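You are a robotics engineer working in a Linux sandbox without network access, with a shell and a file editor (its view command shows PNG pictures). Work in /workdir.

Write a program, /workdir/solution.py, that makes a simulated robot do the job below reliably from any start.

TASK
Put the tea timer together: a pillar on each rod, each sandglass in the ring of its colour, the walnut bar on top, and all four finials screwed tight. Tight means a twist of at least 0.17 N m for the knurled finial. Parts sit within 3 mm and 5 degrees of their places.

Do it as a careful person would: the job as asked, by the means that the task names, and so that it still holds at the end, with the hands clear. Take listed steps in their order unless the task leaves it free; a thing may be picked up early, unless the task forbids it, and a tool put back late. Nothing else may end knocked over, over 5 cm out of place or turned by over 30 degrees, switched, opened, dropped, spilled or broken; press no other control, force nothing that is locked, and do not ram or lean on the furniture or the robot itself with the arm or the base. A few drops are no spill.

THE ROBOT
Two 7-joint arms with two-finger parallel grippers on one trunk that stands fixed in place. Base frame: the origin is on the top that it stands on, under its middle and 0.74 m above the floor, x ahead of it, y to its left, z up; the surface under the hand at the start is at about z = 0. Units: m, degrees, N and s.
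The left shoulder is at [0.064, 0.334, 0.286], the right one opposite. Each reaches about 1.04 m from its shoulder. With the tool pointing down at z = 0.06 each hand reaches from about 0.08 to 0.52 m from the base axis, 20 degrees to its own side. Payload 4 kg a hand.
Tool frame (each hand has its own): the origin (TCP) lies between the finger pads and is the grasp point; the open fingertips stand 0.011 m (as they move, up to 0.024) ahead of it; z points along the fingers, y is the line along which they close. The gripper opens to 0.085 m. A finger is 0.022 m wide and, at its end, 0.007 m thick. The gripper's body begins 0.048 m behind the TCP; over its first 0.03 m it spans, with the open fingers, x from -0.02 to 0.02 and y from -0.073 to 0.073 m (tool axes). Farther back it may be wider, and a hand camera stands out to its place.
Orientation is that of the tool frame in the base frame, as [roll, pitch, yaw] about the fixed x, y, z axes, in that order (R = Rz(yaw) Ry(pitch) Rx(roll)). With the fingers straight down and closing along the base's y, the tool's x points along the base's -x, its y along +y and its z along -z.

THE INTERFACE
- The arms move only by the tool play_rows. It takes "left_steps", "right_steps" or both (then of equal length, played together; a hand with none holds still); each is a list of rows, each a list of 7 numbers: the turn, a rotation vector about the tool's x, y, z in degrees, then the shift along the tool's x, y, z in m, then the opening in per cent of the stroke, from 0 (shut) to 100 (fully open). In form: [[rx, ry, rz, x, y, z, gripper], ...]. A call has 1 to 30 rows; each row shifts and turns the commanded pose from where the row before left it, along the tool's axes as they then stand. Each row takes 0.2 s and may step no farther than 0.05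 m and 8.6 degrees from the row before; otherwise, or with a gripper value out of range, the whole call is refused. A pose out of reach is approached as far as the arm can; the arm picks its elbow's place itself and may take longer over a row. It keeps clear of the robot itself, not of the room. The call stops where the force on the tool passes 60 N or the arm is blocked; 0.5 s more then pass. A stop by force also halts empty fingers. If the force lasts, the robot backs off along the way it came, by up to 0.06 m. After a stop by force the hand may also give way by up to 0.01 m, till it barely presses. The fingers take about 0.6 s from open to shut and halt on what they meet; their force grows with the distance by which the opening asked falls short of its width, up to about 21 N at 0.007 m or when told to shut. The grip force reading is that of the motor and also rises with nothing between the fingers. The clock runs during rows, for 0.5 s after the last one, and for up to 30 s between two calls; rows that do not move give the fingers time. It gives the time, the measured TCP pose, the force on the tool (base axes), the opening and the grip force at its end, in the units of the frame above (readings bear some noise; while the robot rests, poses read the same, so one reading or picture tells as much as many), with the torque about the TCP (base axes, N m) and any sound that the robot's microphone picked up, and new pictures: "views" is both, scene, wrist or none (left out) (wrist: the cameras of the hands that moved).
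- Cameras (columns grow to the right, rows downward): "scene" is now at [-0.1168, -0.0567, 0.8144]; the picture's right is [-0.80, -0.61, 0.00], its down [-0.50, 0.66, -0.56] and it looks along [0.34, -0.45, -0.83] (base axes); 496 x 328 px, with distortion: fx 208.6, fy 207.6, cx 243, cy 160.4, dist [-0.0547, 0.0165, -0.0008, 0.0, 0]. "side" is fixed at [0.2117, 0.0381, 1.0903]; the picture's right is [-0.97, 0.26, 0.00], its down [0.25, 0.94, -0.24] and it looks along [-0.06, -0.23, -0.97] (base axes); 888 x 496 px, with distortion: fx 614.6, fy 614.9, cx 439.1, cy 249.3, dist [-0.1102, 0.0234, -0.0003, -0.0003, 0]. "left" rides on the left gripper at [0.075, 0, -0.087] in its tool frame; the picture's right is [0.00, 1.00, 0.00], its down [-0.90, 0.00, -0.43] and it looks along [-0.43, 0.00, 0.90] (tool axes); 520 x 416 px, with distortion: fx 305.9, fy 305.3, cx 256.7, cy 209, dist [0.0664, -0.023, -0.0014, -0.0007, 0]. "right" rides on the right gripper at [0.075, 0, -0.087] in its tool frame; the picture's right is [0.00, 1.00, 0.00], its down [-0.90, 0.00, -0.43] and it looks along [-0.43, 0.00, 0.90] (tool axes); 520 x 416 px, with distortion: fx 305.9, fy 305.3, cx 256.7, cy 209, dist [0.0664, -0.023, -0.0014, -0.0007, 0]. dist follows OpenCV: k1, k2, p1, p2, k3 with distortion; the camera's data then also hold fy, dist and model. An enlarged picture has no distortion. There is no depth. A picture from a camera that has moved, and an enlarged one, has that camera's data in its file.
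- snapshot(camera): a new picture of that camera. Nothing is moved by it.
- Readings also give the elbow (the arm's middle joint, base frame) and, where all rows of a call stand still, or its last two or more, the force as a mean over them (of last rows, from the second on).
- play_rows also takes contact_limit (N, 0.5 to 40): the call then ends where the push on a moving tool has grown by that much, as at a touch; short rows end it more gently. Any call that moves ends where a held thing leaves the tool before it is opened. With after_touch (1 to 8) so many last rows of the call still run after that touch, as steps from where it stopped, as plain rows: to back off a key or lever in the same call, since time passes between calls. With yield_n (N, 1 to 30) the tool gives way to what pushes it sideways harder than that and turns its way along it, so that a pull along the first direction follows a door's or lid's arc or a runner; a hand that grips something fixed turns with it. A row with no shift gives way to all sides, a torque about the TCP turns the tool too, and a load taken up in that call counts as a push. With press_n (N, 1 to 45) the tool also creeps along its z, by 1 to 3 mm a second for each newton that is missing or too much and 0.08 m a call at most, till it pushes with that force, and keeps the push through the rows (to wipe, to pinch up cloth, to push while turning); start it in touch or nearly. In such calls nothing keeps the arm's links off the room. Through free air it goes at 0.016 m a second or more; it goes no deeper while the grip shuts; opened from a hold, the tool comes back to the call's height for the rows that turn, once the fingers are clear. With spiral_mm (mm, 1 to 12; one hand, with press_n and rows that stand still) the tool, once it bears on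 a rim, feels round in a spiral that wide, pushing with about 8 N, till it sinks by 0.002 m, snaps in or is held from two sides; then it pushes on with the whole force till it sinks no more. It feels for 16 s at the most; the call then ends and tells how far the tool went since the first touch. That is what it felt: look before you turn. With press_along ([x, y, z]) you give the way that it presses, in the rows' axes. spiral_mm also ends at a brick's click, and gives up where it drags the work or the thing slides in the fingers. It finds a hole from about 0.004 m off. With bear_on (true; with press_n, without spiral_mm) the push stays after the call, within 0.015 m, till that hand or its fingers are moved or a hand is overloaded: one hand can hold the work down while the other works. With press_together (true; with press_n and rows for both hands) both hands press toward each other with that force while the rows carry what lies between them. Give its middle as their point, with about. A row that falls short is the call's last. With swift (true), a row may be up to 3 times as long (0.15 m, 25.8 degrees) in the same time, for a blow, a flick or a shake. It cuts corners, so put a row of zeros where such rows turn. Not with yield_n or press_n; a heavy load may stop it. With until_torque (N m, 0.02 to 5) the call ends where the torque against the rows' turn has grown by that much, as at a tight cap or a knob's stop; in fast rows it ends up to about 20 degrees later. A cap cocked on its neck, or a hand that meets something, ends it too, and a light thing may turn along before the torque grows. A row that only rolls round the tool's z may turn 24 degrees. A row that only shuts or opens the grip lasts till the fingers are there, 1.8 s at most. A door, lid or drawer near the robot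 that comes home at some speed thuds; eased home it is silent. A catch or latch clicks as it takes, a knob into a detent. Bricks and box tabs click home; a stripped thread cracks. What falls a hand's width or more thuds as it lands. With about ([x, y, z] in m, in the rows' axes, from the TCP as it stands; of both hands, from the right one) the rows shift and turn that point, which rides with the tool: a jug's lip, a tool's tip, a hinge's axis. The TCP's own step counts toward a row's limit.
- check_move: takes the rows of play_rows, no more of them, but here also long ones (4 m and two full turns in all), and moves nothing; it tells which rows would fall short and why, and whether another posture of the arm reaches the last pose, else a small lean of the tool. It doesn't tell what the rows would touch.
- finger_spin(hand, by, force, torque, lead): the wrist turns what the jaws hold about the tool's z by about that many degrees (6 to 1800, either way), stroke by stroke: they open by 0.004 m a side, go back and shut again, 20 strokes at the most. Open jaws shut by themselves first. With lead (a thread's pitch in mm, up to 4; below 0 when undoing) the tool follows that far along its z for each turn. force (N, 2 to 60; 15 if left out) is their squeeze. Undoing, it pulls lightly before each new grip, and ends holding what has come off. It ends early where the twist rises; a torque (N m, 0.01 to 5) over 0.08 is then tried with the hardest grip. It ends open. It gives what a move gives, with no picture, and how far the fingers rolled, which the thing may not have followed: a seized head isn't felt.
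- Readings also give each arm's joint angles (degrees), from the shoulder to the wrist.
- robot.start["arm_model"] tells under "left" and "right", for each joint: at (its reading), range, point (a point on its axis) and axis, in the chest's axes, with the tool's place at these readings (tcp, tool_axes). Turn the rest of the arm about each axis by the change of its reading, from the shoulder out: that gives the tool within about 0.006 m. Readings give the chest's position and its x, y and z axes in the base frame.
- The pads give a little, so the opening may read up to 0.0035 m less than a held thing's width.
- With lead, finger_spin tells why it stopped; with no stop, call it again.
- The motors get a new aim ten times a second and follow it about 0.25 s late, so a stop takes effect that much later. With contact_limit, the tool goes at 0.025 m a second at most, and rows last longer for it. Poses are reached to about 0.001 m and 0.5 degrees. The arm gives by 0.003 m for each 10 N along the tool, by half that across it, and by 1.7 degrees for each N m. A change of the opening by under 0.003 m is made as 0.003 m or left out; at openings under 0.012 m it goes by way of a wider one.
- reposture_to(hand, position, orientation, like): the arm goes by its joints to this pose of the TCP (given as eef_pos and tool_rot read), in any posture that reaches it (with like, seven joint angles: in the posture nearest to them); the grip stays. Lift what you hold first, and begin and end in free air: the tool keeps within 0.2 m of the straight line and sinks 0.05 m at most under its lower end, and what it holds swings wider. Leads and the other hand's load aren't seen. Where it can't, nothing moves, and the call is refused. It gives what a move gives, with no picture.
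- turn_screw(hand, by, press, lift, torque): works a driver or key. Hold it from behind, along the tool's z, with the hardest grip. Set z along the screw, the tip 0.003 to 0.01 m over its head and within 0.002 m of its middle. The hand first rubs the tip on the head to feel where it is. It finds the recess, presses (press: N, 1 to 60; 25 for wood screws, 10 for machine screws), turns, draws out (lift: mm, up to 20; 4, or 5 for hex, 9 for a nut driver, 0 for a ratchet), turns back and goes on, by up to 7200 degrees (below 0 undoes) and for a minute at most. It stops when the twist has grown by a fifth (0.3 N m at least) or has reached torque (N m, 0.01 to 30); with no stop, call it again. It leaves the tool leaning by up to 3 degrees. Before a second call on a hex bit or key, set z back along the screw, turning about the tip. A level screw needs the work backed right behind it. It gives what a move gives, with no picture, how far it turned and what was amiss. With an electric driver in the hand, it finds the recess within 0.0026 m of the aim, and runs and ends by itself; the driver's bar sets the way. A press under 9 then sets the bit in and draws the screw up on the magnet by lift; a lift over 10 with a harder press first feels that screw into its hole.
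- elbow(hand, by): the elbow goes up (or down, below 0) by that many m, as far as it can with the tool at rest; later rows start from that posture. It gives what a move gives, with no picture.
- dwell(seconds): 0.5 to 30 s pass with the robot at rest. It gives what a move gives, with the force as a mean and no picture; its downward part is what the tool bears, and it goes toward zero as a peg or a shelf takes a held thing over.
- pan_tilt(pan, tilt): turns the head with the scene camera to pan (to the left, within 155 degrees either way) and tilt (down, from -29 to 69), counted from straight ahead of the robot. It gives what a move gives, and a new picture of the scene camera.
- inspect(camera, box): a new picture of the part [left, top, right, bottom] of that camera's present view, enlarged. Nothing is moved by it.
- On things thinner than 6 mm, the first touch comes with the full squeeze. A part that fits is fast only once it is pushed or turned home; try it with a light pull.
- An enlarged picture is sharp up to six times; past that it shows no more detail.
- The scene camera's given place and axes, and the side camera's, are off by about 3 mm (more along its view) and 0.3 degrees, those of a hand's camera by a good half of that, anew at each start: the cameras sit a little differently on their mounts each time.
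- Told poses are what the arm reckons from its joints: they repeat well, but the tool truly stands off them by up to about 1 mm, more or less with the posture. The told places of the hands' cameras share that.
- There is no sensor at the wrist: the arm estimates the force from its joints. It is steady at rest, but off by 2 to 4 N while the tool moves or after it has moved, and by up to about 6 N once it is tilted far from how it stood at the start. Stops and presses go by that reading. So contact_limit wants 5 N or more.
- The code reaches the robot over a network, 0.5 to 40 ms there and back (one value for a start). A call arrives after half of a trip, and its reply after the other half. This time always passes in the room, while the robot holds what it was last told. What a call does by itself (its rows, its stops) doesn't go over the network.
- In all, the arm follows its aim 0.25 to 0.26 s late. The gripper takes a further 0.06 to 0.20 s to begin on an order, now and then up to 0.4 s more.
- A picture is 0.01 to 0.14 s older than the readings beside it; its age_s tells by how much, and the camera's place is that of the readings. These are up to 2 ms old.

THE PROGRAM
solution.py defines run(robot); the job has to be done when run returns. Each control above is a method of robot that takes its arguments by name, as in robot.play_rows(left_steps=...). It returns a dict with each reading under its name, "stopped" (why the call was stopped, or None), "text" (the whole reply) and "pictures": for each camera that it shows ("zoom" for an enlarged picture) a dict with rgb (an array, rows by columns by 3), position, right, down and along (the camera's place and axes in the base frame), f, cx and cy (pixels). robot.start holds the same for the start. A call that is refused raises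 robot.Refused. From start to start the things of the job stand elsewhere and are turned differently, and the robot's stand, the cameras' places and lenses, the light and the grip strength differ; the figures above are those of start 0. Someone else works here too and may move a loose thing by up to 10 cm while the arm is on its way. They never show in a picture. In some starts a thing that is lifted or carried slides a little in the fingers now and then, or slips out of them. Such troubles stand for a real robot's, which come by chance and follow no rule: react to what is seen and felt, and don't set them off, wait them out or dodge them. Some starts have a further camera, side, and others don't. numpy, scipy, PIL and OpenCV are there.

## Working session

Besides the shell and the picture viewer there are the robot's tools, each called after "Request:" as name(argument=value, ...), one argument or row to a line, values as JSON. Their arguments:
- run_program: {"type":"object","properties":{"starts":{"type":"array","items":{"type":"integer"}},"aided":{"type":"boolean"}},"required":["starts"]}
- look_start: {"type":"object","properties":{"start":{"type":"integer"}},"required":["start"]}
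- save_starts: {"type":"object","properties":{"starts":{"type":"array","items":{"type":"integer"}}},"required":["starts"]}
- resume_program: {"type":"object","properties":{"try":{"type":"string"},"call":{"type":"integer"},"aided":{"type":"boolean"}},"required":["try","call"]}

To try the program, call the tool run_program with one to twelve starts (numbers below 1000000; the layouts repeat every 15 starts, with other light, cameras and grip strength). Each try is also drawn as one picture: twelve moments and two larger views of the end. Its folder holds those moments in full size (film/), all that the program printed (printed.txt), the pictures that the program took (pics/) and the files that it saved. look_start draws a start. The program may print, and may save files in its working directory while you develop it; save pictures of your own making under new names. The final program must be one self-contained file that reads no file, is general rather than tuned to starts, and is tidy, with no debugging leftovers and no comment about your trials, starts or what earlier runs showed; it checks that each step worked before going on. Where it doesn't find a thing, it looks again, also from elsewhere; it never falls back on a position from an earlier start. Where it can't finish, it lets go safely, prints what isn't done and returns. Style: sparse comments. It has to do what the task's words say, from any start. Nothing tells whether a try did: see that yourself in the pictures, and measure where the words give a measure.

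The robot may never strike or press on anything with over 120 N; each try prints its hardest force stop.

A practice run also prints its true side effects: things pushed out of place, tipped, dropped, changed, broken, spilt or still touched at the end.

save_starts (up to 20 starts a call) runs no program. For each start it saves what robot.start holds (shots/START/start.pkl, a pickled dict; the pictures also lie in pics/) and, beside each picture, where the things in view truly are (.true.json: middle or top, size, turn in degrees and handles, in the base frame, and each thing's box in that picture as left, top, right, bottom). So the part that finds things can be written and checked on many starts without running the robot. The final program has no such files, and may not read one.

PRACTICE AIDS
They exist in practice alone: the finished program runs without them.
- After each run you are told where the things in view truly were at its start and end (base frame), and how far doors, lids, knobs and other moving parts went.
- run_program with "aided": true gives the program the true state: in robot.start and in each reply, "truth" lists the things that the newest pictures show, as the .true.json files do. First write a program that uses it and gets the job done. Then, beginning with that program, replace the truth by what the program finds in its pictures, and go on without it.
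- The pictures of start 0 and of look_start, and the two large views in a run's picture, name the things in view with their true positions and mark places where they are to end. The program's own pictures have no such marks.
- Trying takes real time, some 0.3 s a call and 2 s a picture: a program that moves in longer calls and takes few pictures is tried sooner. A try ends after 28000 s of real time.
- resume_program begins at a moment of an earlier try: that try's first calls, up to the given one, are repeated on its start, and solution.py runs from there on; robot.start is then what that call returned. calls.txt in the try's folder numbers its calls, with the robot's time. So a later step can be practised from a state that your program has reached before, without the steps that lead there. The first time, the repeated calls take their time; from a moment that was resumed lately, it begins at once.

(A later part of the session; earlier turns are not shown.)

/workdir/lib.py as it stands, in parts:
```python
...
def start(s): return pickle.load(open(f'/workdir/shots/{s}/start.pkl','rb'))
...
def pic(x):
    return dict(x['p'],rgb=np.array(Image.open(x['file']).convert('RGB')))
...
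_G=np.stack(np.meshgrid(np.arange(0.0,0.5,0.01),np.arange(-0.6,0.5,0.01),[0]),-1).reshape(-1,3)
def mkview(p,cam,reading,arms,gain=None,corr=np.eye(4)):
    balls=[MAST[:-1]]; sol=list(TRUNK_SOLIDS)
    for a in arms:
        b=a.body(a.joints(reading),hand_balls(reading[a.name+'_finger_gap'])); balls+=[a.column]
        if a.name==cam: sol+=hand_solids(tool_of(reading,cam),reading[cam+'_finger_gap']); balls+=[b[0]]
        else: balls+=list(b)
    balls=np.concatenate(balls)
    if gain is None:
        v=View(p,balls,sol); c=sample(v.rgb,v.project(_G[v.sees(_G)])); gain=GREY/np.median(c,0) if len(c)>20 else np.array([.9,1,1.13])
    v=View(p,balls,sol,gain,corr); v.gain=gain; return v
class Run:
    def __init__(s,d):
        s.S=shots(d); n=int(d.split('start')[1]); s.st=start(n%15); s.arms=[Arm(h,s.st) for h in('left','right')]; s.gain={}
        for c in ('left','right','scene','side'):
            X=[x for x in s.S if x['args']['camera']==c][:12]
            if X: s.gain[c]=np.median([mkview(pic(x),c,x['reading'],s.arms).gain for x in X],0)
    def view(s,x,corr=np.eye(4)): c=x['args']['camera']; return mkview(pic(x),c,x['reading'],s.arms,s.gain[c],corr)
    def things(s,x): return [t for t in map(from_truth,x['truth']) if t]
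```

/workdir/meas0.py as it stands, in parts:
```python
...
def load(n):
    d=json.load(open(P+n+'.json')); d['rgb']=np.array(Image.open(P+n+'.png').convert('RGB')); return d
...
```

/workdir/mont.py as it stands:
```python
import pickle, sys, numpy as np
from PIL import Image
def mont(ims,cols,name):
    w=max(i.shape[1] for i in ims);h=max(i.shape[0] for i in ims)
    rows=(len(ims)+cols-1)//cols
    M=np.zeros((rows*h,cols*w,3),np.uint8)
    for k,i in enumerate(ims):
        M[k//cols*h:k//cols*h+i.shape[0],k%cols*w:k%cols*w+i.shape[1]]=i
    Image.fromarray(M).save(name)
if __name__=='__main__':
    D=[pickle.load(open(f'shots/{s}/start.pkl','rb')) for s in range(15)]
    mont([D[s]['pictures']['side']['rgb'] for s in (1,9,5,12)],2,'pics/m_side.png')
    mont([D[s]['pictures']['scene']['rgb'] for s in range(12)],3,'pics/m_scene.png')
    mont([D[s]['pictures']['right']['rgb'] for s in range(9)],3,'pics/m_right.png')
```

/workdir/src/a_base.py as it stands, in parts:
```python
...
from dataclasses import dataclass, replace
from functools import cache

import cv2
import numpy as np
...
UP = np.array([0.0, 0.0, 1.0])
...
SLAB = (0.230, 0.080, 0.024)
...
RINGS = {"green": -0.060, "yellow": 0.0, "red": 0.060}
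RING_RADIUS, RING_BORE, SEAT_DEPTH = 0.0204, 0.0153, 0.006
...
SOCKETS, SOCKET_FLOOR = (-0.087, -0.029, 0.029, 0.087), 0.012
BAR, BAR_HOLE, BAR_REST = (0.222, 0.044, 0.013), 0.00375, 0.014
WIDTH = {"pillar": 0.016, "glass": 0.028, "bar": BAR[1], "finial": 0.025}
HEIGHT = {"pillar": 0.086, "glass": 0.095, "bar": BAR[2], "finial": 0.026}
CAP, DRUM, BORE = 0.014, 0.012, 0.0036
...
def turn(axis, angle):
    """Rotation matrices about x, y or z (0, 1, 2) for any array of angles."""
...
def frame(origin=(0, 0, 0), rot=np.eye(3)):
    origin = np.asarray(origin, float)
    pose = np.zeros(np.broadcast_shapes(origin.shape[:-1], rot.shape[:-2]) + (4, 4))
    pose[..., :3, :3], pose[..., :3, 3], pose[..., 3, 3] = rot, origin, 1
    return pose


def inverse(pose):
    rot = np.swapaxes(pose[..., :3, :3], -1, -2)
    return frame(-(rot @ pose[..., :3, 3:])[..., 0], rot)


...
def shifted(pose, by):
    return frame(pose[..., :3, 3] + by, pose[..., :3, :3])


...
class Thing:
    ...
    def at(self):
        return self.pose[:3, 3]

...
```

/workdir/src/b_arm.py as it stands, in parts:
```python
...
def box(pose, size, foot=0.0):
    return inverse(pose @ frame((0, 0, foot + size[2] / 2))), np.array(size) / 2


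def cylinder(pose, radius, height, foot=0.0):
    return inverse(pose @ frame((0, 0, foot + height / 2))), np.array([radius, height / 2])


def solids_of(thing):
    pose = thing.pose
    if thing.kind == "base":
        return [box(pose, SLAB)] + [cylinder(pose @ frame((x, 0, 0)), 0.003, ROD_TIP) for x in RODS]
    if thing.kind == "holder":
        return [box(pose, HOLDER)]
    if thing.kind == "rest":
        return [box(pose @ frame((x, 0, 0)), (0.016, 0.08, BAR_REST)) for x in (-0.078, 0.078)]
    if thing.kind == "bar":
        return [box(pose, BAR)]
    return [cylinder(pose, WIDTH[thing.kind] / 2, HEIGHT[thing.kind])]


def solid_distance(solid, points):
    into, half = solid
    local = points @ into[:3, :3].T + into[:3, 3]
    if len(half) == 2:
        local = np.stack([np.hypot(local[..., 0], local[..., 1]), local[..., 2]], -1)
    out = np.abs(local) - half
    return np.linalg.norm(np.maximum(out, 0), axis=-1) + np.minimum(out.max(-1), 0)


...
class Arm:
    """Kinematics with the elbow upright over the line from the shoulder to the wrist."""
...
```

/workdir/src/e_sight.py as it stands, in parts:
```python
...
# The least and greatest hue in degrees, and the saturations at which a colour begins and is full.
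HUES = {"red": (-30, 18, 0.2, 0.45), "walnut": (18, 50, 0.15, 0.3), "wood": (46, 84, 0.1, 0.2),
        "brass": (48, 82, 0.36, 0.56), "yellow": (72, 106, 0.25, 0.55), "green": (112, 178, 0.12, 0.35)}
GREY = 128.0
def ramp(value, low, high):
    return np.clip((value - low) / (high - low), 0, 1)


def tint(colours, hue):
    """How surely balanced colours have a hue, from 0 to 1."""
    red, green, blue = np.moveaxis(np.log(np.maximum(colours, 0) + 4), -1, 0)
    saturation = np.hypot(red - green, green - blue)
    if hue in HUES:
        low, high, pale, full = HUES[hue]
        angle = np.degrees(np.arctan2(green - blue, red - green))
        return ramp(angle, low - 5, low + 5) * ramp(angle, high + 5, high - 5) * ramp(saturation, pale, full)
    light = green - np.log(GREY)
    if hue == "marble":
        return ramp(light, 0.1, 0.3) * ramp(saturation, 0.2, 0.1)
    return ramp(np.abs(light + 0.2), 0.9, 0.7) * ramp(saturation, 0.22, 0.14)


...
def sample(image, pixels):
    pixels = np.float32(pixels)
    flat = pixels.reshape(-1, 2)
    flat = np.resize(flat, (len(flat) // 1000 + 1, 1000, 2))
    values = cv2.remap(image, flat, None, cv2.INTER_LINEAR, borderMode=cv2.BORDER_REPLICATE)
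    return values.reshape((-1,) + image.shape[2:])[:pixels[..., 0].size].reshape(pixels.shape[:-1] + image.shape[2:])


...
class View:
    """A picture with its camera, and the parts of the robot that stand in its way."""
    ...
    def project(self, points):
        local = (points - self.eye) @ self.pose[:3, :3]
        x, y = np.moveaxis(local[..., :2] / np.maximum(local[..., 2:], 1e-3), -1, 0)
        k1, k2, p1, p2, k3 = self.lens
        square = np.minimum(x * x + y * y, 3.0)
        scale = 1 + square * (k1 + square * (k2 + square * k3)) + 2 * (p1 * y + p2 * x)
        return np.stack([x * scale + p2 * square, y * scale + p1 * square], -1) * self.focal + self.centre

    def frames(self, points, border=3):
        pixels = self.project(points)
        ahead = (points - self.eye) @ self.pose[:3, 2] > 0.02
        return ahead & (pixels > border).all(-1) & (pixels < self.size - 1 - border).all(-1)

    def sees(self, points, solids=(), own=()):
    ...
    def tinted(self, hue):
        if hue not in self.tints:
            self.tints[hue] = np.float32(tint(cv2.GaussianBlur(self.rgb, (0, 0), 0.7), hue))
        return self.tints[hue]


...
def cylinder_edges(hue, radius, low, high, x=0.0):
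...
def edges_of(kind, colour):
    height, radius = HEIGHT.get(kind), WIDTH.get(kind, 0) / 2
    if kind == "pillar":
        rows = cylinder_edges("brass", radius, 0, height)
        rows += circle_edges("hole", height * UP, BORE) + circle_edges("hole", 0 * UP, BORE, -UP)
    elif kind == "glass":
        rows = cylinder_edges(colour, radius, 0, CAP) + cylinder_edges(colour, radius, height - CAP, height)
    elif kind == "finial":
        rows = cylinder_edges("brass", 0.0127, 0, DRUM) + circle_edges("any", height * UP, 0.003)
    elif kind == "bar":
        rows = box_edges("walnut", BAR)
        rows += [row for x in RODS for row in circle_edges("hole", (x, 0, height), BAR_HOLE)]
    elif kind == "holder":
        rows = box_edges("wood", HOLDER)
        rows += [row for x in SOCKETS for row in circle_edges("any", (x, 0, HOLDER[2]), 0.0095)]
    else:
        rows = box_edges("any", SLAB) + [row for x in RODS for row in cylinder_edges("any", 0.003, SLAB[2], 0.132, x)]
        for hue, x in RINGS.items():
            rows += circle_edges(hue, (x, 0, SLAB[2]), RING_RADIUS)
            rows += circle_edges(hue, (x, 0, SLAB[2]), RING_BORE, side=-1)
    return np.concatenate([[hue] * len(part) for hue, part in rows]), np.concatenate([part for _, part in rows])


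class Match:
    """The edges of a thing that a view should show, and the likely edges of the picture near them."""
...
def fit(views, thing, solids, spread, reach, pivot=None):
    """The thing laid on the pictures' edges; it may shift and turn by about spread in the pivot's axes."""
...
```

View /workdir/pics/a.png

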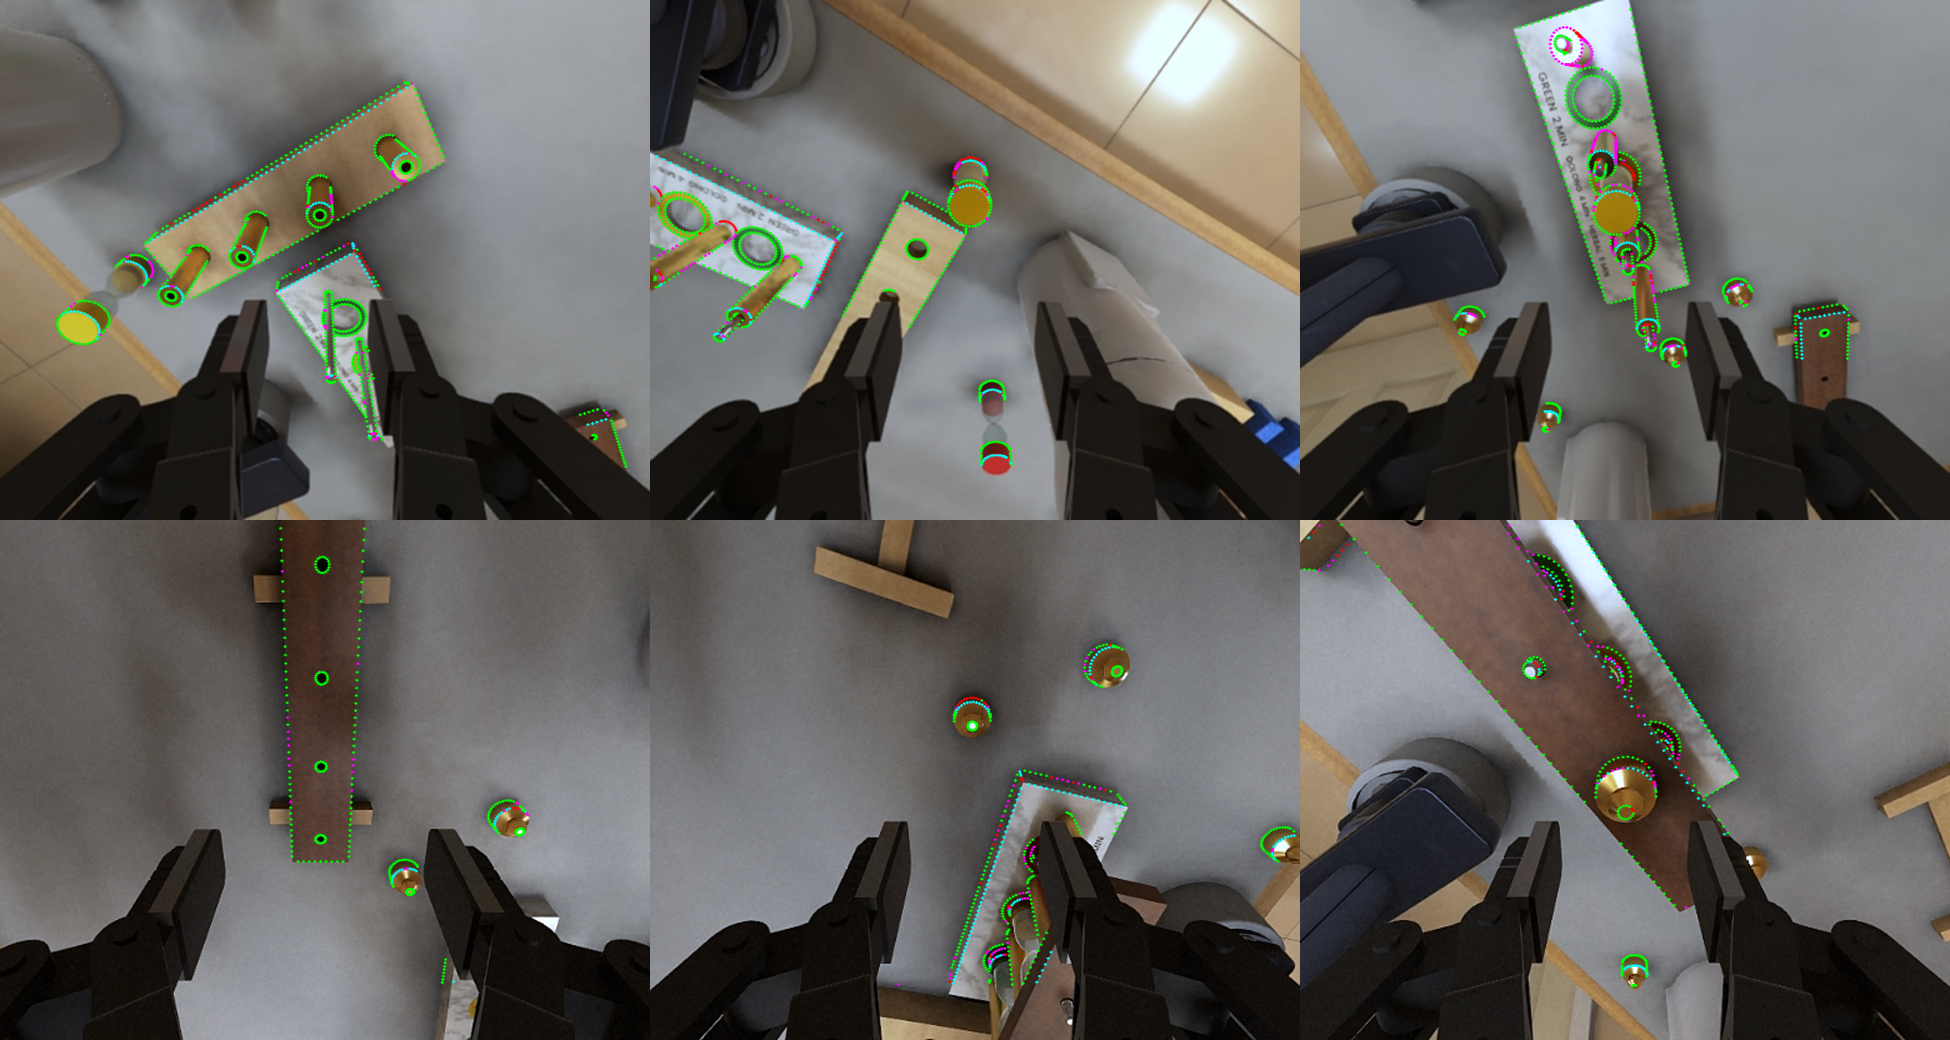

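```bash
cd /workdir && python3 - <<'EOF'
s=open('/workdir/src/b_arm.py').read()
old=s[s.index("    if thing.kind == \"bar\":\n        return [box(pose, BAR)]"):s.index("def solid_distance")]
new='''    if thing.kind == "bar":
        return [box(pose, BAR)]
    radius, height = WIDTH[thing.kind] / 2, HEIGHT[thing.kind]
    if thing.kind == "glass":
        return [cylinder(pose, radius, CAP, foot) for foot in (0, height - CAP)] + [cylinder(pose, 0.012, height)]
    if thing.kind == "finial":
        return [cylinder(pose, radius, DRUM), cylinder(pose, 0.0074, height - 0.002)]
    return [cylinder(pose, radius, height)]


'''
s=s.replace(old,new)
s=s.replace("for x in (-0.078, 0.078)]","for x in (-0.077, 0.077)] + [\n            box(pose, (0.17, 0.016, BAR_REST))]")
open('/workdir/src/b_arm.py','w').write(s)
s=open('/workdir/src/a_base.py').read()
s=s.replace('"finial": 0.025}','"finial": 0.0254}')
open('/workdir/src/a_base.py','w').write(s)
s=open('/workdir/src/e_sight.py').read()
s=s.replace('cylinder_edges("brass", 0.0127, 0, DRUM)','cylinder_edges("brass", radius, 0, DRUM)')
s+='''

# ---------------------------------------------------------------- finding things

def patches(thing):
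    """The coloured solids by which a thing is first spotted."""
    solids = solids_of(thing)
    if thing.kind == "base":
        return [("marble", solids[0])] + [(hue, cylinder(thing.pose @ frame((x, 0, 0)), RING_RADIUS, SLAB[2]))
                                          for hue, x in RINGS.items()]
    hue = {"bar": "walnut", "holder": "wood", "glass": thing.colour}.get(thing.kind, "brass")
    return [(hue, solid) for solid in solids[:2 if thing.kind == "glass" else 1]]


def grid(low, high, step):
    x, y = np.meshgrid(np.arange(low[0], high[0], step), np.arange(low[1], high[1], step), indexing="ij")
    return np.stack([x, y, 0 * x], -1)


def stencils(thing, step):
    """For level cuts through a thing at the origin: the hue, the height, and what lies in and around it."""
    for hue, solid in patches(thing):
        pose, half = inverse(solid[0]), solid[1]
        extent = np.abs(pose[2, :3]) @ (half if len(half) == 3 else half[[0, 0, 1]])
        reach = step * np.ceil((np.linalg.norm(pose[:2, 3]) + np.linalg.norm(half) + 0.014) / step)
        cut = grid([-reach] * 2, [reach + step / 2] * 2, step) + pose[2, 3] * UP
        distance = solid_distance(solid, cut)
        inside, around = np.float32(distance < -0.001), np.float32((distance > 0.007) & (distance < 0.014))
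        top = pose[2, 3] + (extent - 0.004 if abs(pose[2, 2]) > 0.9 else 0)
        for height in np.arange(top, top - max(2 * extent - 0.03, 0.001), -0.022):
            yield hue, round(height, 3), inside / inside.sum(), around / around.sum()


def spot(view, thing, low, high, solids, most):
    """The places, and headings, at which the view's colours best fit a thing that rests like this one."""
    step = 0.005 if thing.kind in ("base", "holder", "bar") else 0.003
    is_round = thing.kind in ("pillar", "glass", "finial") and thing.upright
    full = 2 * np.pi if thing.kind == "base" else np.pi
    headings = [0.0] if is_round else np.arange(0, full, np.radians(7.5 if step > 0.004 else 15))
    floor, cuts, scores = grid(low, high, step), {}, []
    for angle in headings:
        total, weight, count = 0.0, 0.0, 0
        turned = replace(thing, pose=frame(rot=turn(2, angle)) @ thing.pose)
        for hue, height, inside, around in stencils(turned, step):
            if (hue, height) not in cuts:
                points = floor + height * UP
                seen = np.float32(view.sees(points, solids))
                cuts[hue, height] = np.dstack([seen * sample(view.tinted(hue), view.project(points)), seen])
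            a, b = [cv2.filter2D(cuts[hue, height], -1, k, borderType=cv2.BORDER_CONSTANT) for k in (inside, around)]
            share = np.minimum(a[..., 1], b[..., 1] * 2)
            total = total + share * (a[..., 0] / (a[..., 1] + 0.02) - b[..., 0] / (b[..., 1] + 0.02))
            weight, count = weight + share, count + 1
        scores.append(total / (weight + 0.2 * count))
    best, score = np.argmax(scores, 0), np.max(scores, 0)
    peaks = np.argwhere((score > 0.16) & (score == ndimage.maximum_filter(score, 9)))
    peaks = sorted(map(tuple, peaks), key=lambda peak: -score[peak])[:most]
    return [replace(thing, pose=frame(floor[peak], turn(2, headings[best[peak]])) @ thing.pose, score=score[peak])
            for peak in peaks]
'''
open('/workdir/src/e_sight.py','w').write(s)
EOF
cat > t2.py <<'EOF'
from lib import *
from tplan import truth as _t
import collections
def alltruth(s):
    T={}
    for f in glob.glob(f'shots/{s}/pics/*.true.json'):
        for t in json.load(open(f))['things']: T[(t['name'],tuple(t['centre']))]=t
    return [t for t in map(from_truth,T.values()) if t]
RES=collections.defaultdict(list)
def test(v,T,tag):
    known=[]
    for kind,colour,z in [('base','',0),('holder','',0),('bar','',BAR_REST)]+[('glass',c,0) for c in RINGS]+[('pillar','',SOCKET_FLOOR),('finial','',0)]:
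        sol=[s for o in known for s in solids_of(o)]
        t0=time.time(); seeds=spot(v,Thing(kind,frame((0,0,z)),colour),(-.3,-.85),(.75,.85),sol,8 if kind in('pillar','finial') else 4); t1=time.time()-t0
        tr=[t for t in T if t.kind==kind and t.colour==colour]; hit=set()
        for s in seeds:
            f=fit([v],s,sol,(.006,.006,.001,.004,.004,.08 if kind in('base','holder','bar') else 0),0.008 if kind in('base','holder','bar') else 0.005)
            d=[np.linalg.norm(t.at-f.at) for t in tr]; ok=bool(d) and min(d)<.016
            if ok: hit.add(int(np.argmin(d))); known.append(f)
            RES[kind,ok].append((round(s.score,2),round(f.score,2),round(f.seen,2),tag,f.at[:2].round(2).tolist(),colour))
        for i,t in enumerate(tr):
            m=Match(v,t,[s for o in T if o is not t for s in solids_of(o)],0); seen=(~m.crease).sum()/m.whole
            if i not in hit and seen>.6: RES[kind,'miss'].append((tag,colour,t.at[:2].round(2).tolist(),round(seen,2)))
        RES[kind,'time'].append(t1)
for s in range(15):
    st=start(s); arms=[Arm(h,st) for h in('left','right')]
    for c in ('side','scene') if s<8 else ('side',): test(mkview(st['pictures'][c],c,st,arms),alltruth(s),f'{s}{c}')
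for s in (0,1,2,7,9,13):
    R=Run(f'007_start{s}'); T=alltruth(s)
    for x in R.S[:5]: test(R.view(x),T+[t for t in R.things(x) if not any(o.kind==t.kind and np.linalg.norm(o.at-t.at)<.01 for o in T)],f"{s}:{x['n']}")
pickle.dump(dict(RES),open('/tmp/res.pkl','wb'))
for kind in ('base','holder','bar','glass','pillar','finial'):
    print(kind,'time',np.mean(RES[kind,'time']).round(2),'true',len(RES[kind,True]),'miss',RES[kind,'miss'][:6],len(RES[kind,'miss']))
    f=lambda r: ' '.join(f'{x[0]:.2f}/{x[1]:.2f}/{x[2]:.2f}@{x[3]}'+(f'{x[4]}' if k else '') for x in r)
    k=0; print('   low true',f(sorted([r for r in RES[kind,True] if r[2]>.5],key=lambda r:r[0]*r[1])[:8]))
    k=1; print('   high false',f(sorted(RES[kind,False],key=lambda r:-r[0]*r[1])[:6]))
EOF
time python3 t2.py
```

```text
base time 3.07 true 29 miss [('0scene', '', [0.25, -0.31], np.float64(1.0)), ('2scene', '', [0.25, -0.31], np.float64(1.0)), ('3side', '', [0.25, -0.31], np.float64(1.0)), ('4scene', '', [0.25, -0.31], np.float64(1.0)), ('6scene', '', [0.25, -0.31], np.float64(1.0)), ('7scene', '', [0.25, -0.31], np.float64(1.0))] 6
   low true 0.18/0.64/1.00@3scene 0.20/0.60/1.00@1scene 0.17/0.73/1.00@7side 0.19/0.66/1.00@1side 0.17/0.87/0.98@0:3 0.23/0.75/1.00@10side 0.29/0.74/1.00@11side 0.28/0.77/1.00@14side
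   high false 0.35/0.91/1.00@9:4[0.16, -0.09] 0.31/0.92/0.80@9:2[0.16, -0.09] 0.33/0.85/1.00@12side[0.25, -0.31] 0.29/0.91/0.31@9:3[0.16, -0.09] 0.30/0.73/1.00@5side[0.25, -0.31] 0.25/0.81/0.24@9:1[0.16, -0.09]
holder time 0.48 true 15 miss [('3side', '', [0.13, -0.14], np.float64(0.81)), ('3scene', '', [0.13, -0.14], np.float64(0.76)), ('7:7', '', [0.16, -0.12], np.float64(0.74))] 3
   low true 0.69/0.65/1.00@0:7 0.59/0.83/1.00@6scene 0.72/0.71/0.96@9:10 0.79/0.65/0.98@13:7 0.66/0.81/0.93@6side 0.67/0.83/1.00@10side 0.70/0.82/1.00@1side 0.70/0.82/1.00@5side
   high false 0.77/0.87/1.00@2scene[0.15, -0.12] 0.80/0.82/1.00@8side[0.17, 0.2] 0.80/0.78/0.90@13:3[0.14, 0.18] 0.70/0.89/1.00@2side[0.14, -0.12] 0.78/0.78/1.00@2:3[0.14, -0.12] 0.72/0.83/1.00@0scene[0.13, -0.15]
bar time 0.47 true 30 miss [('3side', '', [0.51, -0.34], np.float64(1.0))] 1
   low true 0.56/0.79/1.00@0:1 0.67/0.86/0.61@8side 0.79/0.76/1.00@7side 0.74/0.84/1.00@2scene 0.76/0.82/1.00@9:2 0.79/0.79/0.82@7:2 0.72/0.87/0.77@1side 0.74/0.85/1.00@2side
   high false 0.63/0.58/0.53@13:7[0.19, -0.21] 0.72/0.43/0.75@8side[0.19, 0.66] 0.56/0.50/0.47@1scene[0.18, 0.66] 0.33/0.79/0.12@11side[0.29, -0.17] 0.54/0.37/0.33@1:3[0.18, 0.66] 0.71/0.28/1.00@10side[-0.19, 0.17]
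glass time 0.41 true 100 miss [] 0
   low true 0.16/0.34/1.00@1side 0.21/0.31/1.00@7scene 0.20/0.37/1.00@7scene 0.22/0.40/1.00@3scene 0.22/0.42/1.00@7:3 0.22/0.46/1.00@7:4 0.27/0.41/1.00@7side 0.25/0.49/1.00@0:3
   high false 0.66/0.72/0.33@13:3[0.26, 0.32] 0.67/0.48/0.60@13:3[0.25, 0.4] 0.28/0.78/0.27@1:4[0.14, 0.06] 0.27/0.77/0.25@1:2[0.14, 0.06] 0.52/0.38/0.46@7:7[-0.02, -0.05] 0.46/0.37/0.42@7:7[0.06, 0.11]
pillar time 0.69 true 118 miss [('0side', '', [0.18, -0.09], np.float64(1.0)), ('1side', '', [0.09, 0.18], np.float64(0.73)), ('1side', '', [0.14, 0.18], np.float64(0.73)), ('2side', '', [0.16, -0.1], np.float64(1.0)), ('2side', '', [0.19, -0.06], np.float64(1.0)), ('3side', '', [0.11, -0.16], np.float64(0.75))] 29
   low true 0.47/0.20/1.00@7:7 0.35/0.30/1.00@14side 0.36/0.30/1.00@9side 0.30/0.38/0.73@1side 0.44/0.26/1.00@0side 0.33/0.35/0.73@10side 0.47/0.25/1.00@13side 0.33/0.37/0.75@5side
   high false 0.54/0.55/1.00@1side[-0.02, -0.1] 0.69/0.41/1.00@3side[0.33, -0.45] 0.52/0.51/0.75@6scene[0.11, -0.13] 0.66/0.38/1.00@3side[0.4, -0.51] 0.58/0.42/1.00@1side[0.16, -0.19] 0.44/0.53/1.00@8side[0.08, -0.16]
finial time 0.26 true 77 miss [('1scene', '', [-0.02, -0.1], np.float64(1.0)), ('1scene', '', [0.01, -0.25], np.float64(1.0)), ('1scene', '', [0.17, -0.2], np.float64(1.0)), ('1scene', '', [0.25, -0.14], np.float64(1.0)), ('2scene', '', [0.3, -0.48], np.float64(1.0)), ('2scene', '', [0.46, -0.56], np.float64(1.0))] 17
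   low true 0.31/0.63/0.72@5scene 0.40/0.62/1.00@3scene 0.54/0.49/0.61@9:10 0.43/0.69/1.00@9side 0.47/0.65/1.00@13side 0.43/0.73/1.00@9side 0.47/0.69/1.00@4side 0.50/0.65/1.00@13side
   high false 0.65/0.75/0.42@5scene[-0.28, -0.86] 0.63/0.47/0.59@1scene[0.36, 0.56] 0.61/0.46/1.00@3side[0.09, -0.15] 0.63/0.41/1.00@7scene[-0.28, -0.85] 0.49/0.52/1.00@7scene[0.14, -0.2] 0.48/0.52/1.00@3scene[0.12, -0.16]
real	5m57.279s
user	7m45.388s
sys	0m9.446s
```

```bash
cd /workdir && cat >> lib.py <<'EOF'
def layout(s):
    s%=15; T={}
    for f in glob.glob(f'/workdir/shots/{s}/pics/*.true.json'):
        for t in json.load(open(f))['things']: T[(t['name'],tuple(t['centre']))]=t
    out=[t for t in map(from_truth,T.values()) if t and t.kind not in('base','holder','rest')]
    P=[t for t in out if t.kind=='pillar']; bar=[t for t in out if t.kind=='bar'][0]
    b={1:(.16,.005,-90),8:(.16,.005,-90),11:(.16,.005,-90),13:(.16,.005,-90),9:(.16,-.095,-90)}.get(s,(.251,-.308,-45))
    return [Thing('base',frame((b[0],b[1],0),turn(2,np.radians(b[2])))),Thing('holder',frame(np.mean([t.at for t in P],0)*[1,1,0],P[0].pose[:3,:3]@turn(2,np.pi/2))),Thing('rest',shifted(bar.pose,-.014*UP))]+out
def classes(v):
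    col={'red':(255,0,0),'walnut':(120,60,20),'wood':(0,150,200),'brass':(255,130,0),'yellow':(255,255,0),'green':(0,220,0),'marble':(255,255,255),'table':(70,70,70)}
    im=np.zeros(v.rgb.shape)
    for h in ('table','marble','wood','walnut','brass','yellow','red','green'):
        t=v.tinted(h)[...,None]; im=im*(1-t)+t*col[h]
    return im.astype(np.uint8)
EOF
python3 - <<'EOF'
from lib import *
print([len(layout(s)) for s in range(15)])
ims=[]
st=start(3); arms=[Arm(h,st) for h in('left','right')]
v=mkview(st['pictures']['side'],'side',st,arms); cr=lambda a:a[:330,250:770]
V=[(cr(np.clip(v.rgb,0,255).astype(np.uint8)),cr(classes(v)))]
R=Run('007_start7'); R0=Run('007_start0')
for v in (R.view(R.S[2]),R0.view(R0.S[2]),R.view(R.S[4])): V.append((np.clip(v.rgb,0,255).astype(np.uint8)[:330],classes(v)[:330]))
mont([a for a,b in V]+[b for a,b in V],4,'pics/a.png')
EOF
```

```text
[15, 15, 15, 15, 15, 15, 15, 15, 15, 15, 15, 15, 15, 15, 15]
```

View /workdir/pics/a.png

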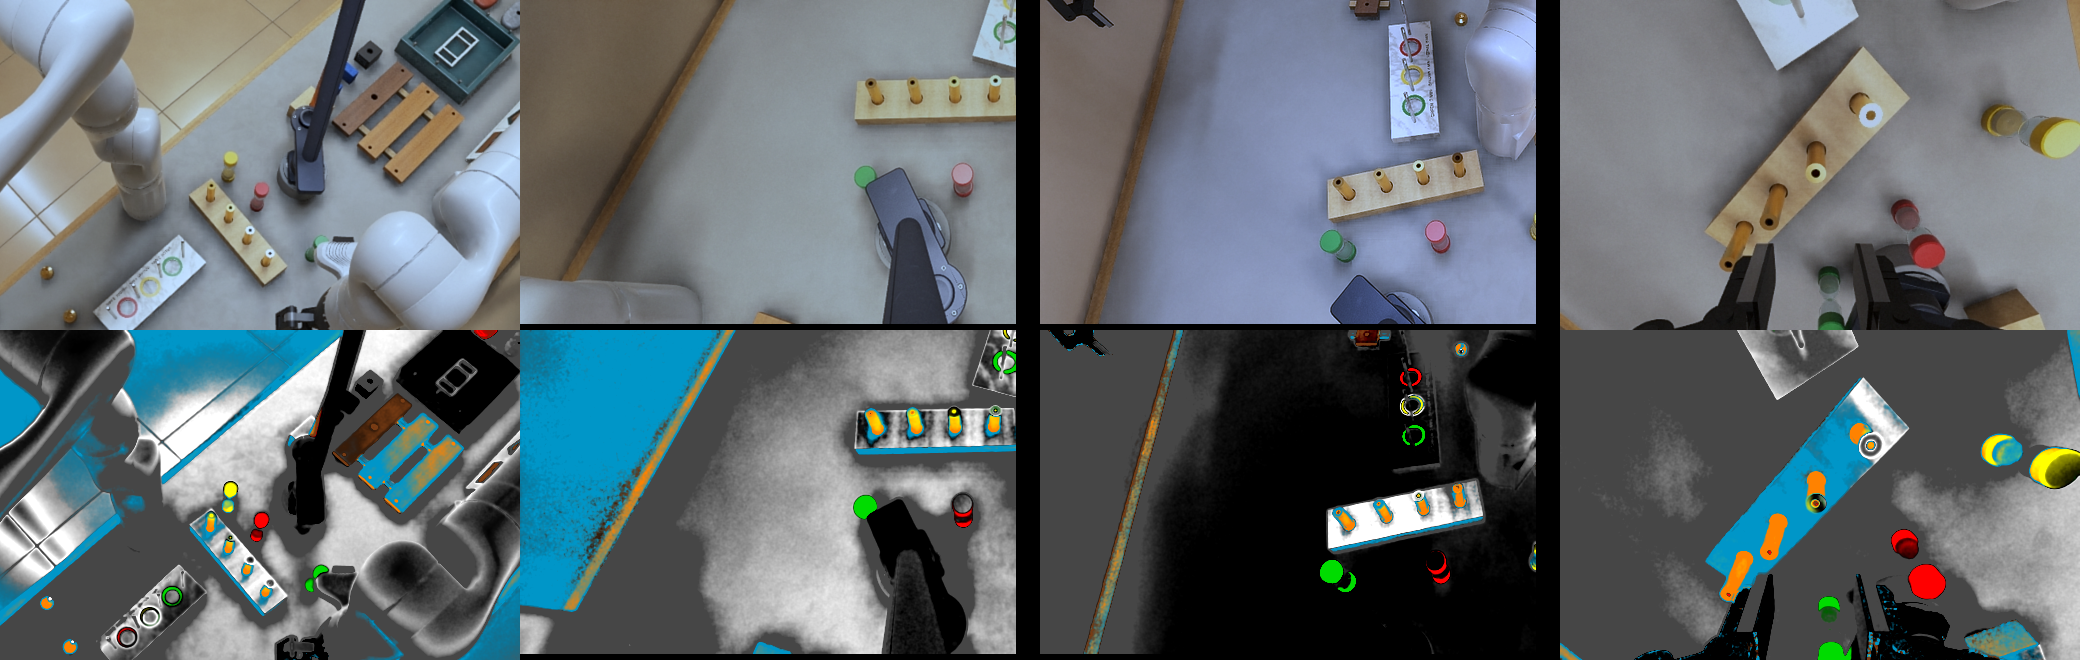

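```bash
cd /workdir && python3 - <<'EOF'
s=open('/workdir/src/e_sight.py').read()
s=s.replace('''HUES = {"red": (-30, 18, 0.2, 0.45), "walnut": (18, 50, 0.15, 0.3), "wood": (46, 84, 0.1, 0.2),
        "brass": (48, 82, 0.36, 0.56), "yellow": (72, 106, 0.25, 0.55), "green": (112, 178, 0.12, 0.35)}''',
'''HUES = {"red": (-35, 18, 0.12, 0.3), "walnut": (16, 50, 0.12, 0.28), "wood": (46, 88, 0.09, 0.2),
        "brass": (48, 86, 0.36, 0.56), "yellow": (72, 108, 0.16, 0.4), "green": (114, 180, 0.1, 0.28)}''')
s=s.replace('''    light = green - np.log(GREY)
    if hue == "marble":
        return ramp(light, 0.1, 0.3) * ramp(saturation, 0.2, 0.1)
    return ramp(np.abs(light + 0.2), 0.9, 0.7) * ramp(saturation, 0.22, 0.14)
''','''    return ramp(green - np.log(GREY), -1.1, -0.9) * ramp(saturation, 0.2, 0.13)


def balance(rgb):
    """The gains that make the picture's commonest pale colour, the table's, a plain grey."""
    colours = cv2.blur(np.float32(rgb), (5, 5))[::4, ::4].reshape(-1, 3)
    colours = colours[(colours.min(1) > 45) & (colours.max(1) < 235)]
    chroma = -np.diff(np.log(colours), axis=1)
    bins = np.arange(-0.3, 0.5, 0.01)
    counts = np.histogram2d(*chroma.T, [bins, bins], weights=np.exp(-(chroma ** 2).sum(1) / 0.05))[0]
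    peak = np.unravel_index(ndimage.gaussian_filter(counts, 1.5).argmax(), counts.shape)
    return GREY / np.median(colours[np.abs(chroma - bins[list(peak)]).max(1) < 0.04], axis=0)
''')
a=s.index("def patches(thing)"); 
s=s[:a]+'''def grid(low, high, step):
    x, y = np.meshgrid(np.arange(low[0], high[0], step), np.arange(low[1], high[1], step), indexing="ij")
    return np.stack([x, y, 0 * x], -1)


def stencils(thing, step):
    """For level cuts through a thing at the origin: the height, and what lies in and around it."""
    if thing.kind == "ring":
        out = np.linalg.norm(grid([-10 * step] * 2, [10.5 * step] * 2, step), axis=-1)
        off = np.abs(out - (RING_RADIUS + RING_BORE) / 2)
        yield SLAB[2], off < 0.0025, (off > 0.006) & (off < 0.011)
        return
    for solid in solids_of(thing)[:2 if thing.kind == "glass" else 1]:
        pose, half = inverse(solid[0]), solid[1]
        reach = step * np.ceil((np.linalg.norm(pose[:2, 3]) + np.linalg.norm(half) + 0.014) / step)
        distance = solid_distance(solid, grid([-reach] * 2, [reach + step / 2] * 2, step) + pose[2, 3] * UP)
        rise = half[-1] - 0.004 if thing.upright else 0.0
        for height in pose[2, 3] + np.arange(rise, min(0.03 - rise, rise - 0.001), -0.022):
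            yield round(height, 3), distance < -0.001, (distance > 0.007) & (distance < 0.014)


def spot(view, thing, near, within, solids, most):
    """The places, and headings, at which the view's colours best fit a thing that rests like this one."""
    is_long = thing.kind in ("holder", "bar")
    step = 0.005 if is_long else 0.003
    headings = np.radians(np.arange(0, 180, 7.5 if is_long else 180 if thing.upright else 15))
    colour = view.tinted({"bar": "walnut", "holder": "wood"}.get(thing.kind, thing.colour or "brass"))
    floor = grid(near - within, near + within, step)
    framed = np.argwhere(view.frames(floor + thing.middle))
    if not len(framed):
        return []
    floor = floor[tuple(slice(max(low - 8, 0), high + 9) for low, high in zip(framed.min(0), framed.max(0)))]
    cuts, scores = {}, []
    for angle in headings:
        total = weight = 0.0
        for height, *masks in stencils(replace(thing, pose=frame(rot=turn(2, angle)) @ thing.pose), step):
            if height not in cuts:
                seen = np.float32(view.sees(floor + height * UP, solids))
                cuts[height] = np.dstack([seen * sample(colour, view.project(floor + height * UP)), seen])
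            inside, around = [cv2.filter2D(cuts[height], -1, mask / mask.sum(), borderType=cv2.BORDER_CONSTANT)
                              for mask in masks]
            share = np.minimum(inside[..., 1], 2 * around[..., 1])
            contrast = inside[..., 0] / (inside[..., 1] + 0.02) - around[..., 0] / (around[..., 1] + 0.02)
            total, weight = total + share * contrast, weight + 0.8 * share + 0.2
        scores.append(total / weight)
    best, score = np.argmax(scores, 0), np.max(scores, 0)
    peaks = np.argwhere((score > 0.16) & (score == ndimage.maximum_filter(score, 9)))
    peaks = sorted(map(tuple, peaks), key=lambda peak: -score[peak])[:most]
    return [replace(thing, pose=frame(floor[peak], turn(2, headings[best[peak]])) @ thing.pose, score=score[peak])
            for peak in peaks]


def spot_base(view, near, within, solids):
    """Poses of the base that pairs of coloured rings point to."""
    rings = [ring for hue in RINGS for ring in spot(view, Thing("ring", frame(), hue), near, within, solids, 4)]
    seeds = []
    for a, b in combinations(rings, 2):
        span, way = RINGS[b.colour] - RINGS[a.colour], b.at - a.at
        if span and abs(np.linalg.norm(way) - span) < 0.008:
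            pose = frame(a.at, turn(2, np.arctan2(way[1], way[0]))) @ frame((-RINGS[a.colour], 0, 0))
            seeds.append(Thing("base", pose, score=(a.score + b.score) / 2))
    return seeds
'''
open('/workdir/src/e_sight.py','w').write(s)
s=open('/workdir/src/a_base.py').read()
s=s.replace("from functools import cache\n","from functools import cache\nfrom itertools import combinations\n")
open('/workdir/src/a_base.py','w').write(s)
s=open('/workdir/lib.py').read()
s=s.replace("""        v=View(p,balls,sol); c=sample(v.rgb,v.project(_G[v.sees(_G)])); gain=GREY/np.median(c,0) if len(c)>20 else np.array([.9,1,1.13])""","        gain=balance(p['rgb'])")
s=s.replace("'marble':(255,255,255),","").replace("'table','marble',","'table',")
s=s.replace("if X: s.gain[c]=np.median([mkview(pic(x),c,x['reading'],s.arms).gain for x in X],0)","s.gain[c]=np.median([balance(np.array(Image.open(f).convert('RGB'))) for f in glob.glob(f'/workdir/runs/{d}/pics/000_{c}.png')+[x['file'] for x in X if x['control']!='inspect']],0)")
open('/workdir/lib.py','w').write(s)
s=open('t2.py').read()
s=s.replace("from tplan import truth as _t\n","").replace("alltruth(s)","layout(s)").replace("def layout(s)","def _unused(s)")
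s=s.replace("[('pillar','',SOCKET_FLOOR),('finial','',0)]","[('finial','',0)]")
s=s.replace("seeds=spot(v,Thing(kind,frame((0,0,z)),colour),(-.3,-.85),(.75,.85),sol,8 if kind in('pillar','finial') else 4)","C=np.array([.2,0,0]); seeds=spot_base(v,C,.8,sol) if kind=='base' else spot(v,Thing(kind,frame((0,0,z)),colour),C,.8,sol,8 if kind in('pillar','finial') else 4)")
s=s.replace("if ok: hit.add(int(np.argmin(d))); known.append(f)","""if ok: hit.add(int(np.argmin(d))); known.append(f)
            if ok and kind=='holder':
                for xx in SOCKETS:
                    p=Thing('pillar',f.pose@frame((xx,0,SOCKET_FLOOR))); g=fit([v],p,solids_of(f),(.002,.002,.001,.01,.01,0),.002); known.append(g)
                    RES['pillar',True].append((1,round(g.score,2),round(g.seen,2),tag,0,''))""")
s=s.replace("('side','scene') if s<8 else ('side',)","('side',)").replace("'pillar','finial'):\n    print","'pillar','finial'):\n    RES['pillar','time']=[0];print")
open('t2.py','w').write(s)
EOF
python3 - <<'EOF'
from lib import *
for s in (0,3,7,8,13): print(s,{c:(-np.diff(np.log(1/balance(p['rgb'])))).round(2).tolist() for c,p in start(s)['pictures'].items()})
EOF
time python3 t2.py
```

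```text
0 {'scene': [0.07999999821186066, 0.1599999964237213], 'right': [0.10000000149011612, 0.1599999964237213], 'left': [0.11999999731779099, 0.18000000715255737], 'side': [0.05000000074505806, 0.11999999731779099]}
3 {'scene': [0.14000000059604645, 0.10999999940395355], 'right': [0.10999999940395355, 0.10000000149011612], 'left': [0.07000000029802322, 0.05999999865889549], 'side': [0.09000000357627869, 0.07000000029802322]}
7 {'scene': [0.11999999731779099, 0.10999999940395355], 'right': [0.2199999988079071, 0.1899999976158142], 'left': [0.10000000149011612, 0.10999999940395355], 'side': [0.1599999964237213, 0.12999999523162842]}
8 {'scene': [0.15000000596046448, 0.12999999523162842], 'right': [0.10000000149011612, 0.14000000059604645], 'left': [0.07000000029802322, 0.11999999731779099], 'side': [0.07000000029802322, 0.10000000149011612]}
13 {'scene': [0.07999999821186066, 0.12999999523162842], 'right': [0.10999999940395355, 0.1599999964237213], 'left': [0.18000000715255737, 0.2199999988079071], 'side': [0.11999999731779099, 0.1599999964237213]}
base time 0.57 true 87 miss [('1side', '', [0.16, 0.0], np.float64(1.0))] 1
   low true 0.50/0.34/0.61@1:3 0.55/0.49/0.74@1:1 0.37/0.81/1.00@10side 0.46/0.77/1.00@7side 0.47/0.79/1.00@9side 0.46/0.81/1.00@10side 0.50/0.82/1.00@3side 0.53/0.79/1.00@9side
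   high false 0.54/0.53/0.64@1:3[0.18, 0.01] 0.55/0.52/0.53@13:4[0.19, 0.0] 0.53/0.51/0.51@1:4[0.19, 0.0] 0.50/0.49/0.33@1:3[0.19, 0.0] 0.50/0.48/0.49@1:3[0.18, 0.0] 0.48/0.50/0.38@13:2[0.19, 0.0]
holder time 0.41 true 30 miss [('7side', '', [0.16, -0.11], np.float64(0.79))] 1
   low true 0.86/0.60/0.93@7:7 0.94/0.65/0.98@13:7 0.90/0.69/1.00@0:7 0.80/0.78/0.92@7:3 0.92/0.72/0.96@9:10 0.86/0.80/1.00@0:3 0.85/0.82/1.00@5side 0.89/0.79/1.00@3side
   high false 0.76/0.54/0.75@1:3[0.12, 0.19] 0.63/0.57/1.00@13side[0.07, 0.17] 0.76/0.37/0.43@7side[-0.56, 0.19] 0.55/0.50/0.40@6side[0.24, -0.01] 0.76/0.35/0.43@7side[-0.57, 0.2] 0.61/0.41/0.67@7:3[0.13, -0.18]
bar time 0.46 true 23 miss [] 0
   low true 0.83/0.78/1.00@3side 0.82/0.89/0.61@8side 0.94/0.79/0.81@7:2 0.91/0.82/1.00@9:2 0.97/0.78/1.00@7side 0.97/0.78/1.00@7:1 0.87/0.87/0.77@1side 0.92/0.85/1.00@12side
   high false 0.90/0.44/1.00@4side[-0.19, 0.17] 0.97/0.38/1.00@3side[-0.19, 0.17] 0.87/0.42/0.75@8side[0.19, 0.66] 0.74/0.39/0.44@13:7[0.19, -0.21] 0.94/0.30/1.00@10side[-0.19, 0.17] 0.90/0.30/1.00@2side[-0.19, 0.17]
glass time 0.64 true 78 miss [] 0
   low true 0.54/0.46/1.00@14side 0.49/0.58/1.00@13:7 0.55/0.54/1.00@5side 0.56/0.55/1.00@1side 0.58/0.60/1.00@13side 0.56/0.63/1.00@1:3 0.56/0.67/0.81@3side 0.63/0.61/1.00@10side
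   high false 0.76/0.72/0.33@13:3[0.26, 0.32] 0.76/0.60/0.43@13:1[0.18, 0.32] 0.57/0.77/0.27@9:3[0.22, 0.3] 0.78/0.47/0.60@13:3[0.25, 0.4] 0.34/0.78/0.27@1:4[0.14, 0.06] 0.34/0.77/0.25@1:2[0.14, 0.06]
pillar time 0.0 true 120 miss [] 0
   low true 1.00/0.31/0.73@2side 1.00/0.32/0.75@12side 1.00/0.33/0.75@2side 1.00/0.33/0.75@12side 1.00/0.34/0.75@0side 1.00/0.34/0.75@5side 1.00/0.34/0.73@6side 1.00/0.34/0.73@10side
   high false 
finial time 0.4 true 76 miss [('8side', '', [-0.03, -0.11], np.float64(1.0)), ('8side', '', [0.01, -0.2], np.float64(1.0))] 2
   low true 0.57/0.37/1.00@4side 0.69/0.53/0.61@9:10 0.54/0.70/1.00@9side 0.53/0.75/1.00@9side 0.56/0.74/1.00@9side 0.63/0.67/1.00@5side 0.64/0.66/1.00@5side 0.59/0.72/1.00@9side
   high false 0.90/0.71/1.00@3side[-0.38, 0.59] 0.90/0.69/1.00@3side[-0.42, 0.63] 0.98/0.54/1.00@13side[-0.59, 0.24] 0.78/0.53/1.00@5side[-0.47, -0.65] 0.76/0.54/1.00@6side[-0.46, -0.64] 0.81/0.49/1.00@3side[-0.49, 0.68]
real	3m13.359s
user	4m45.111s
sys	0m9.989s
```

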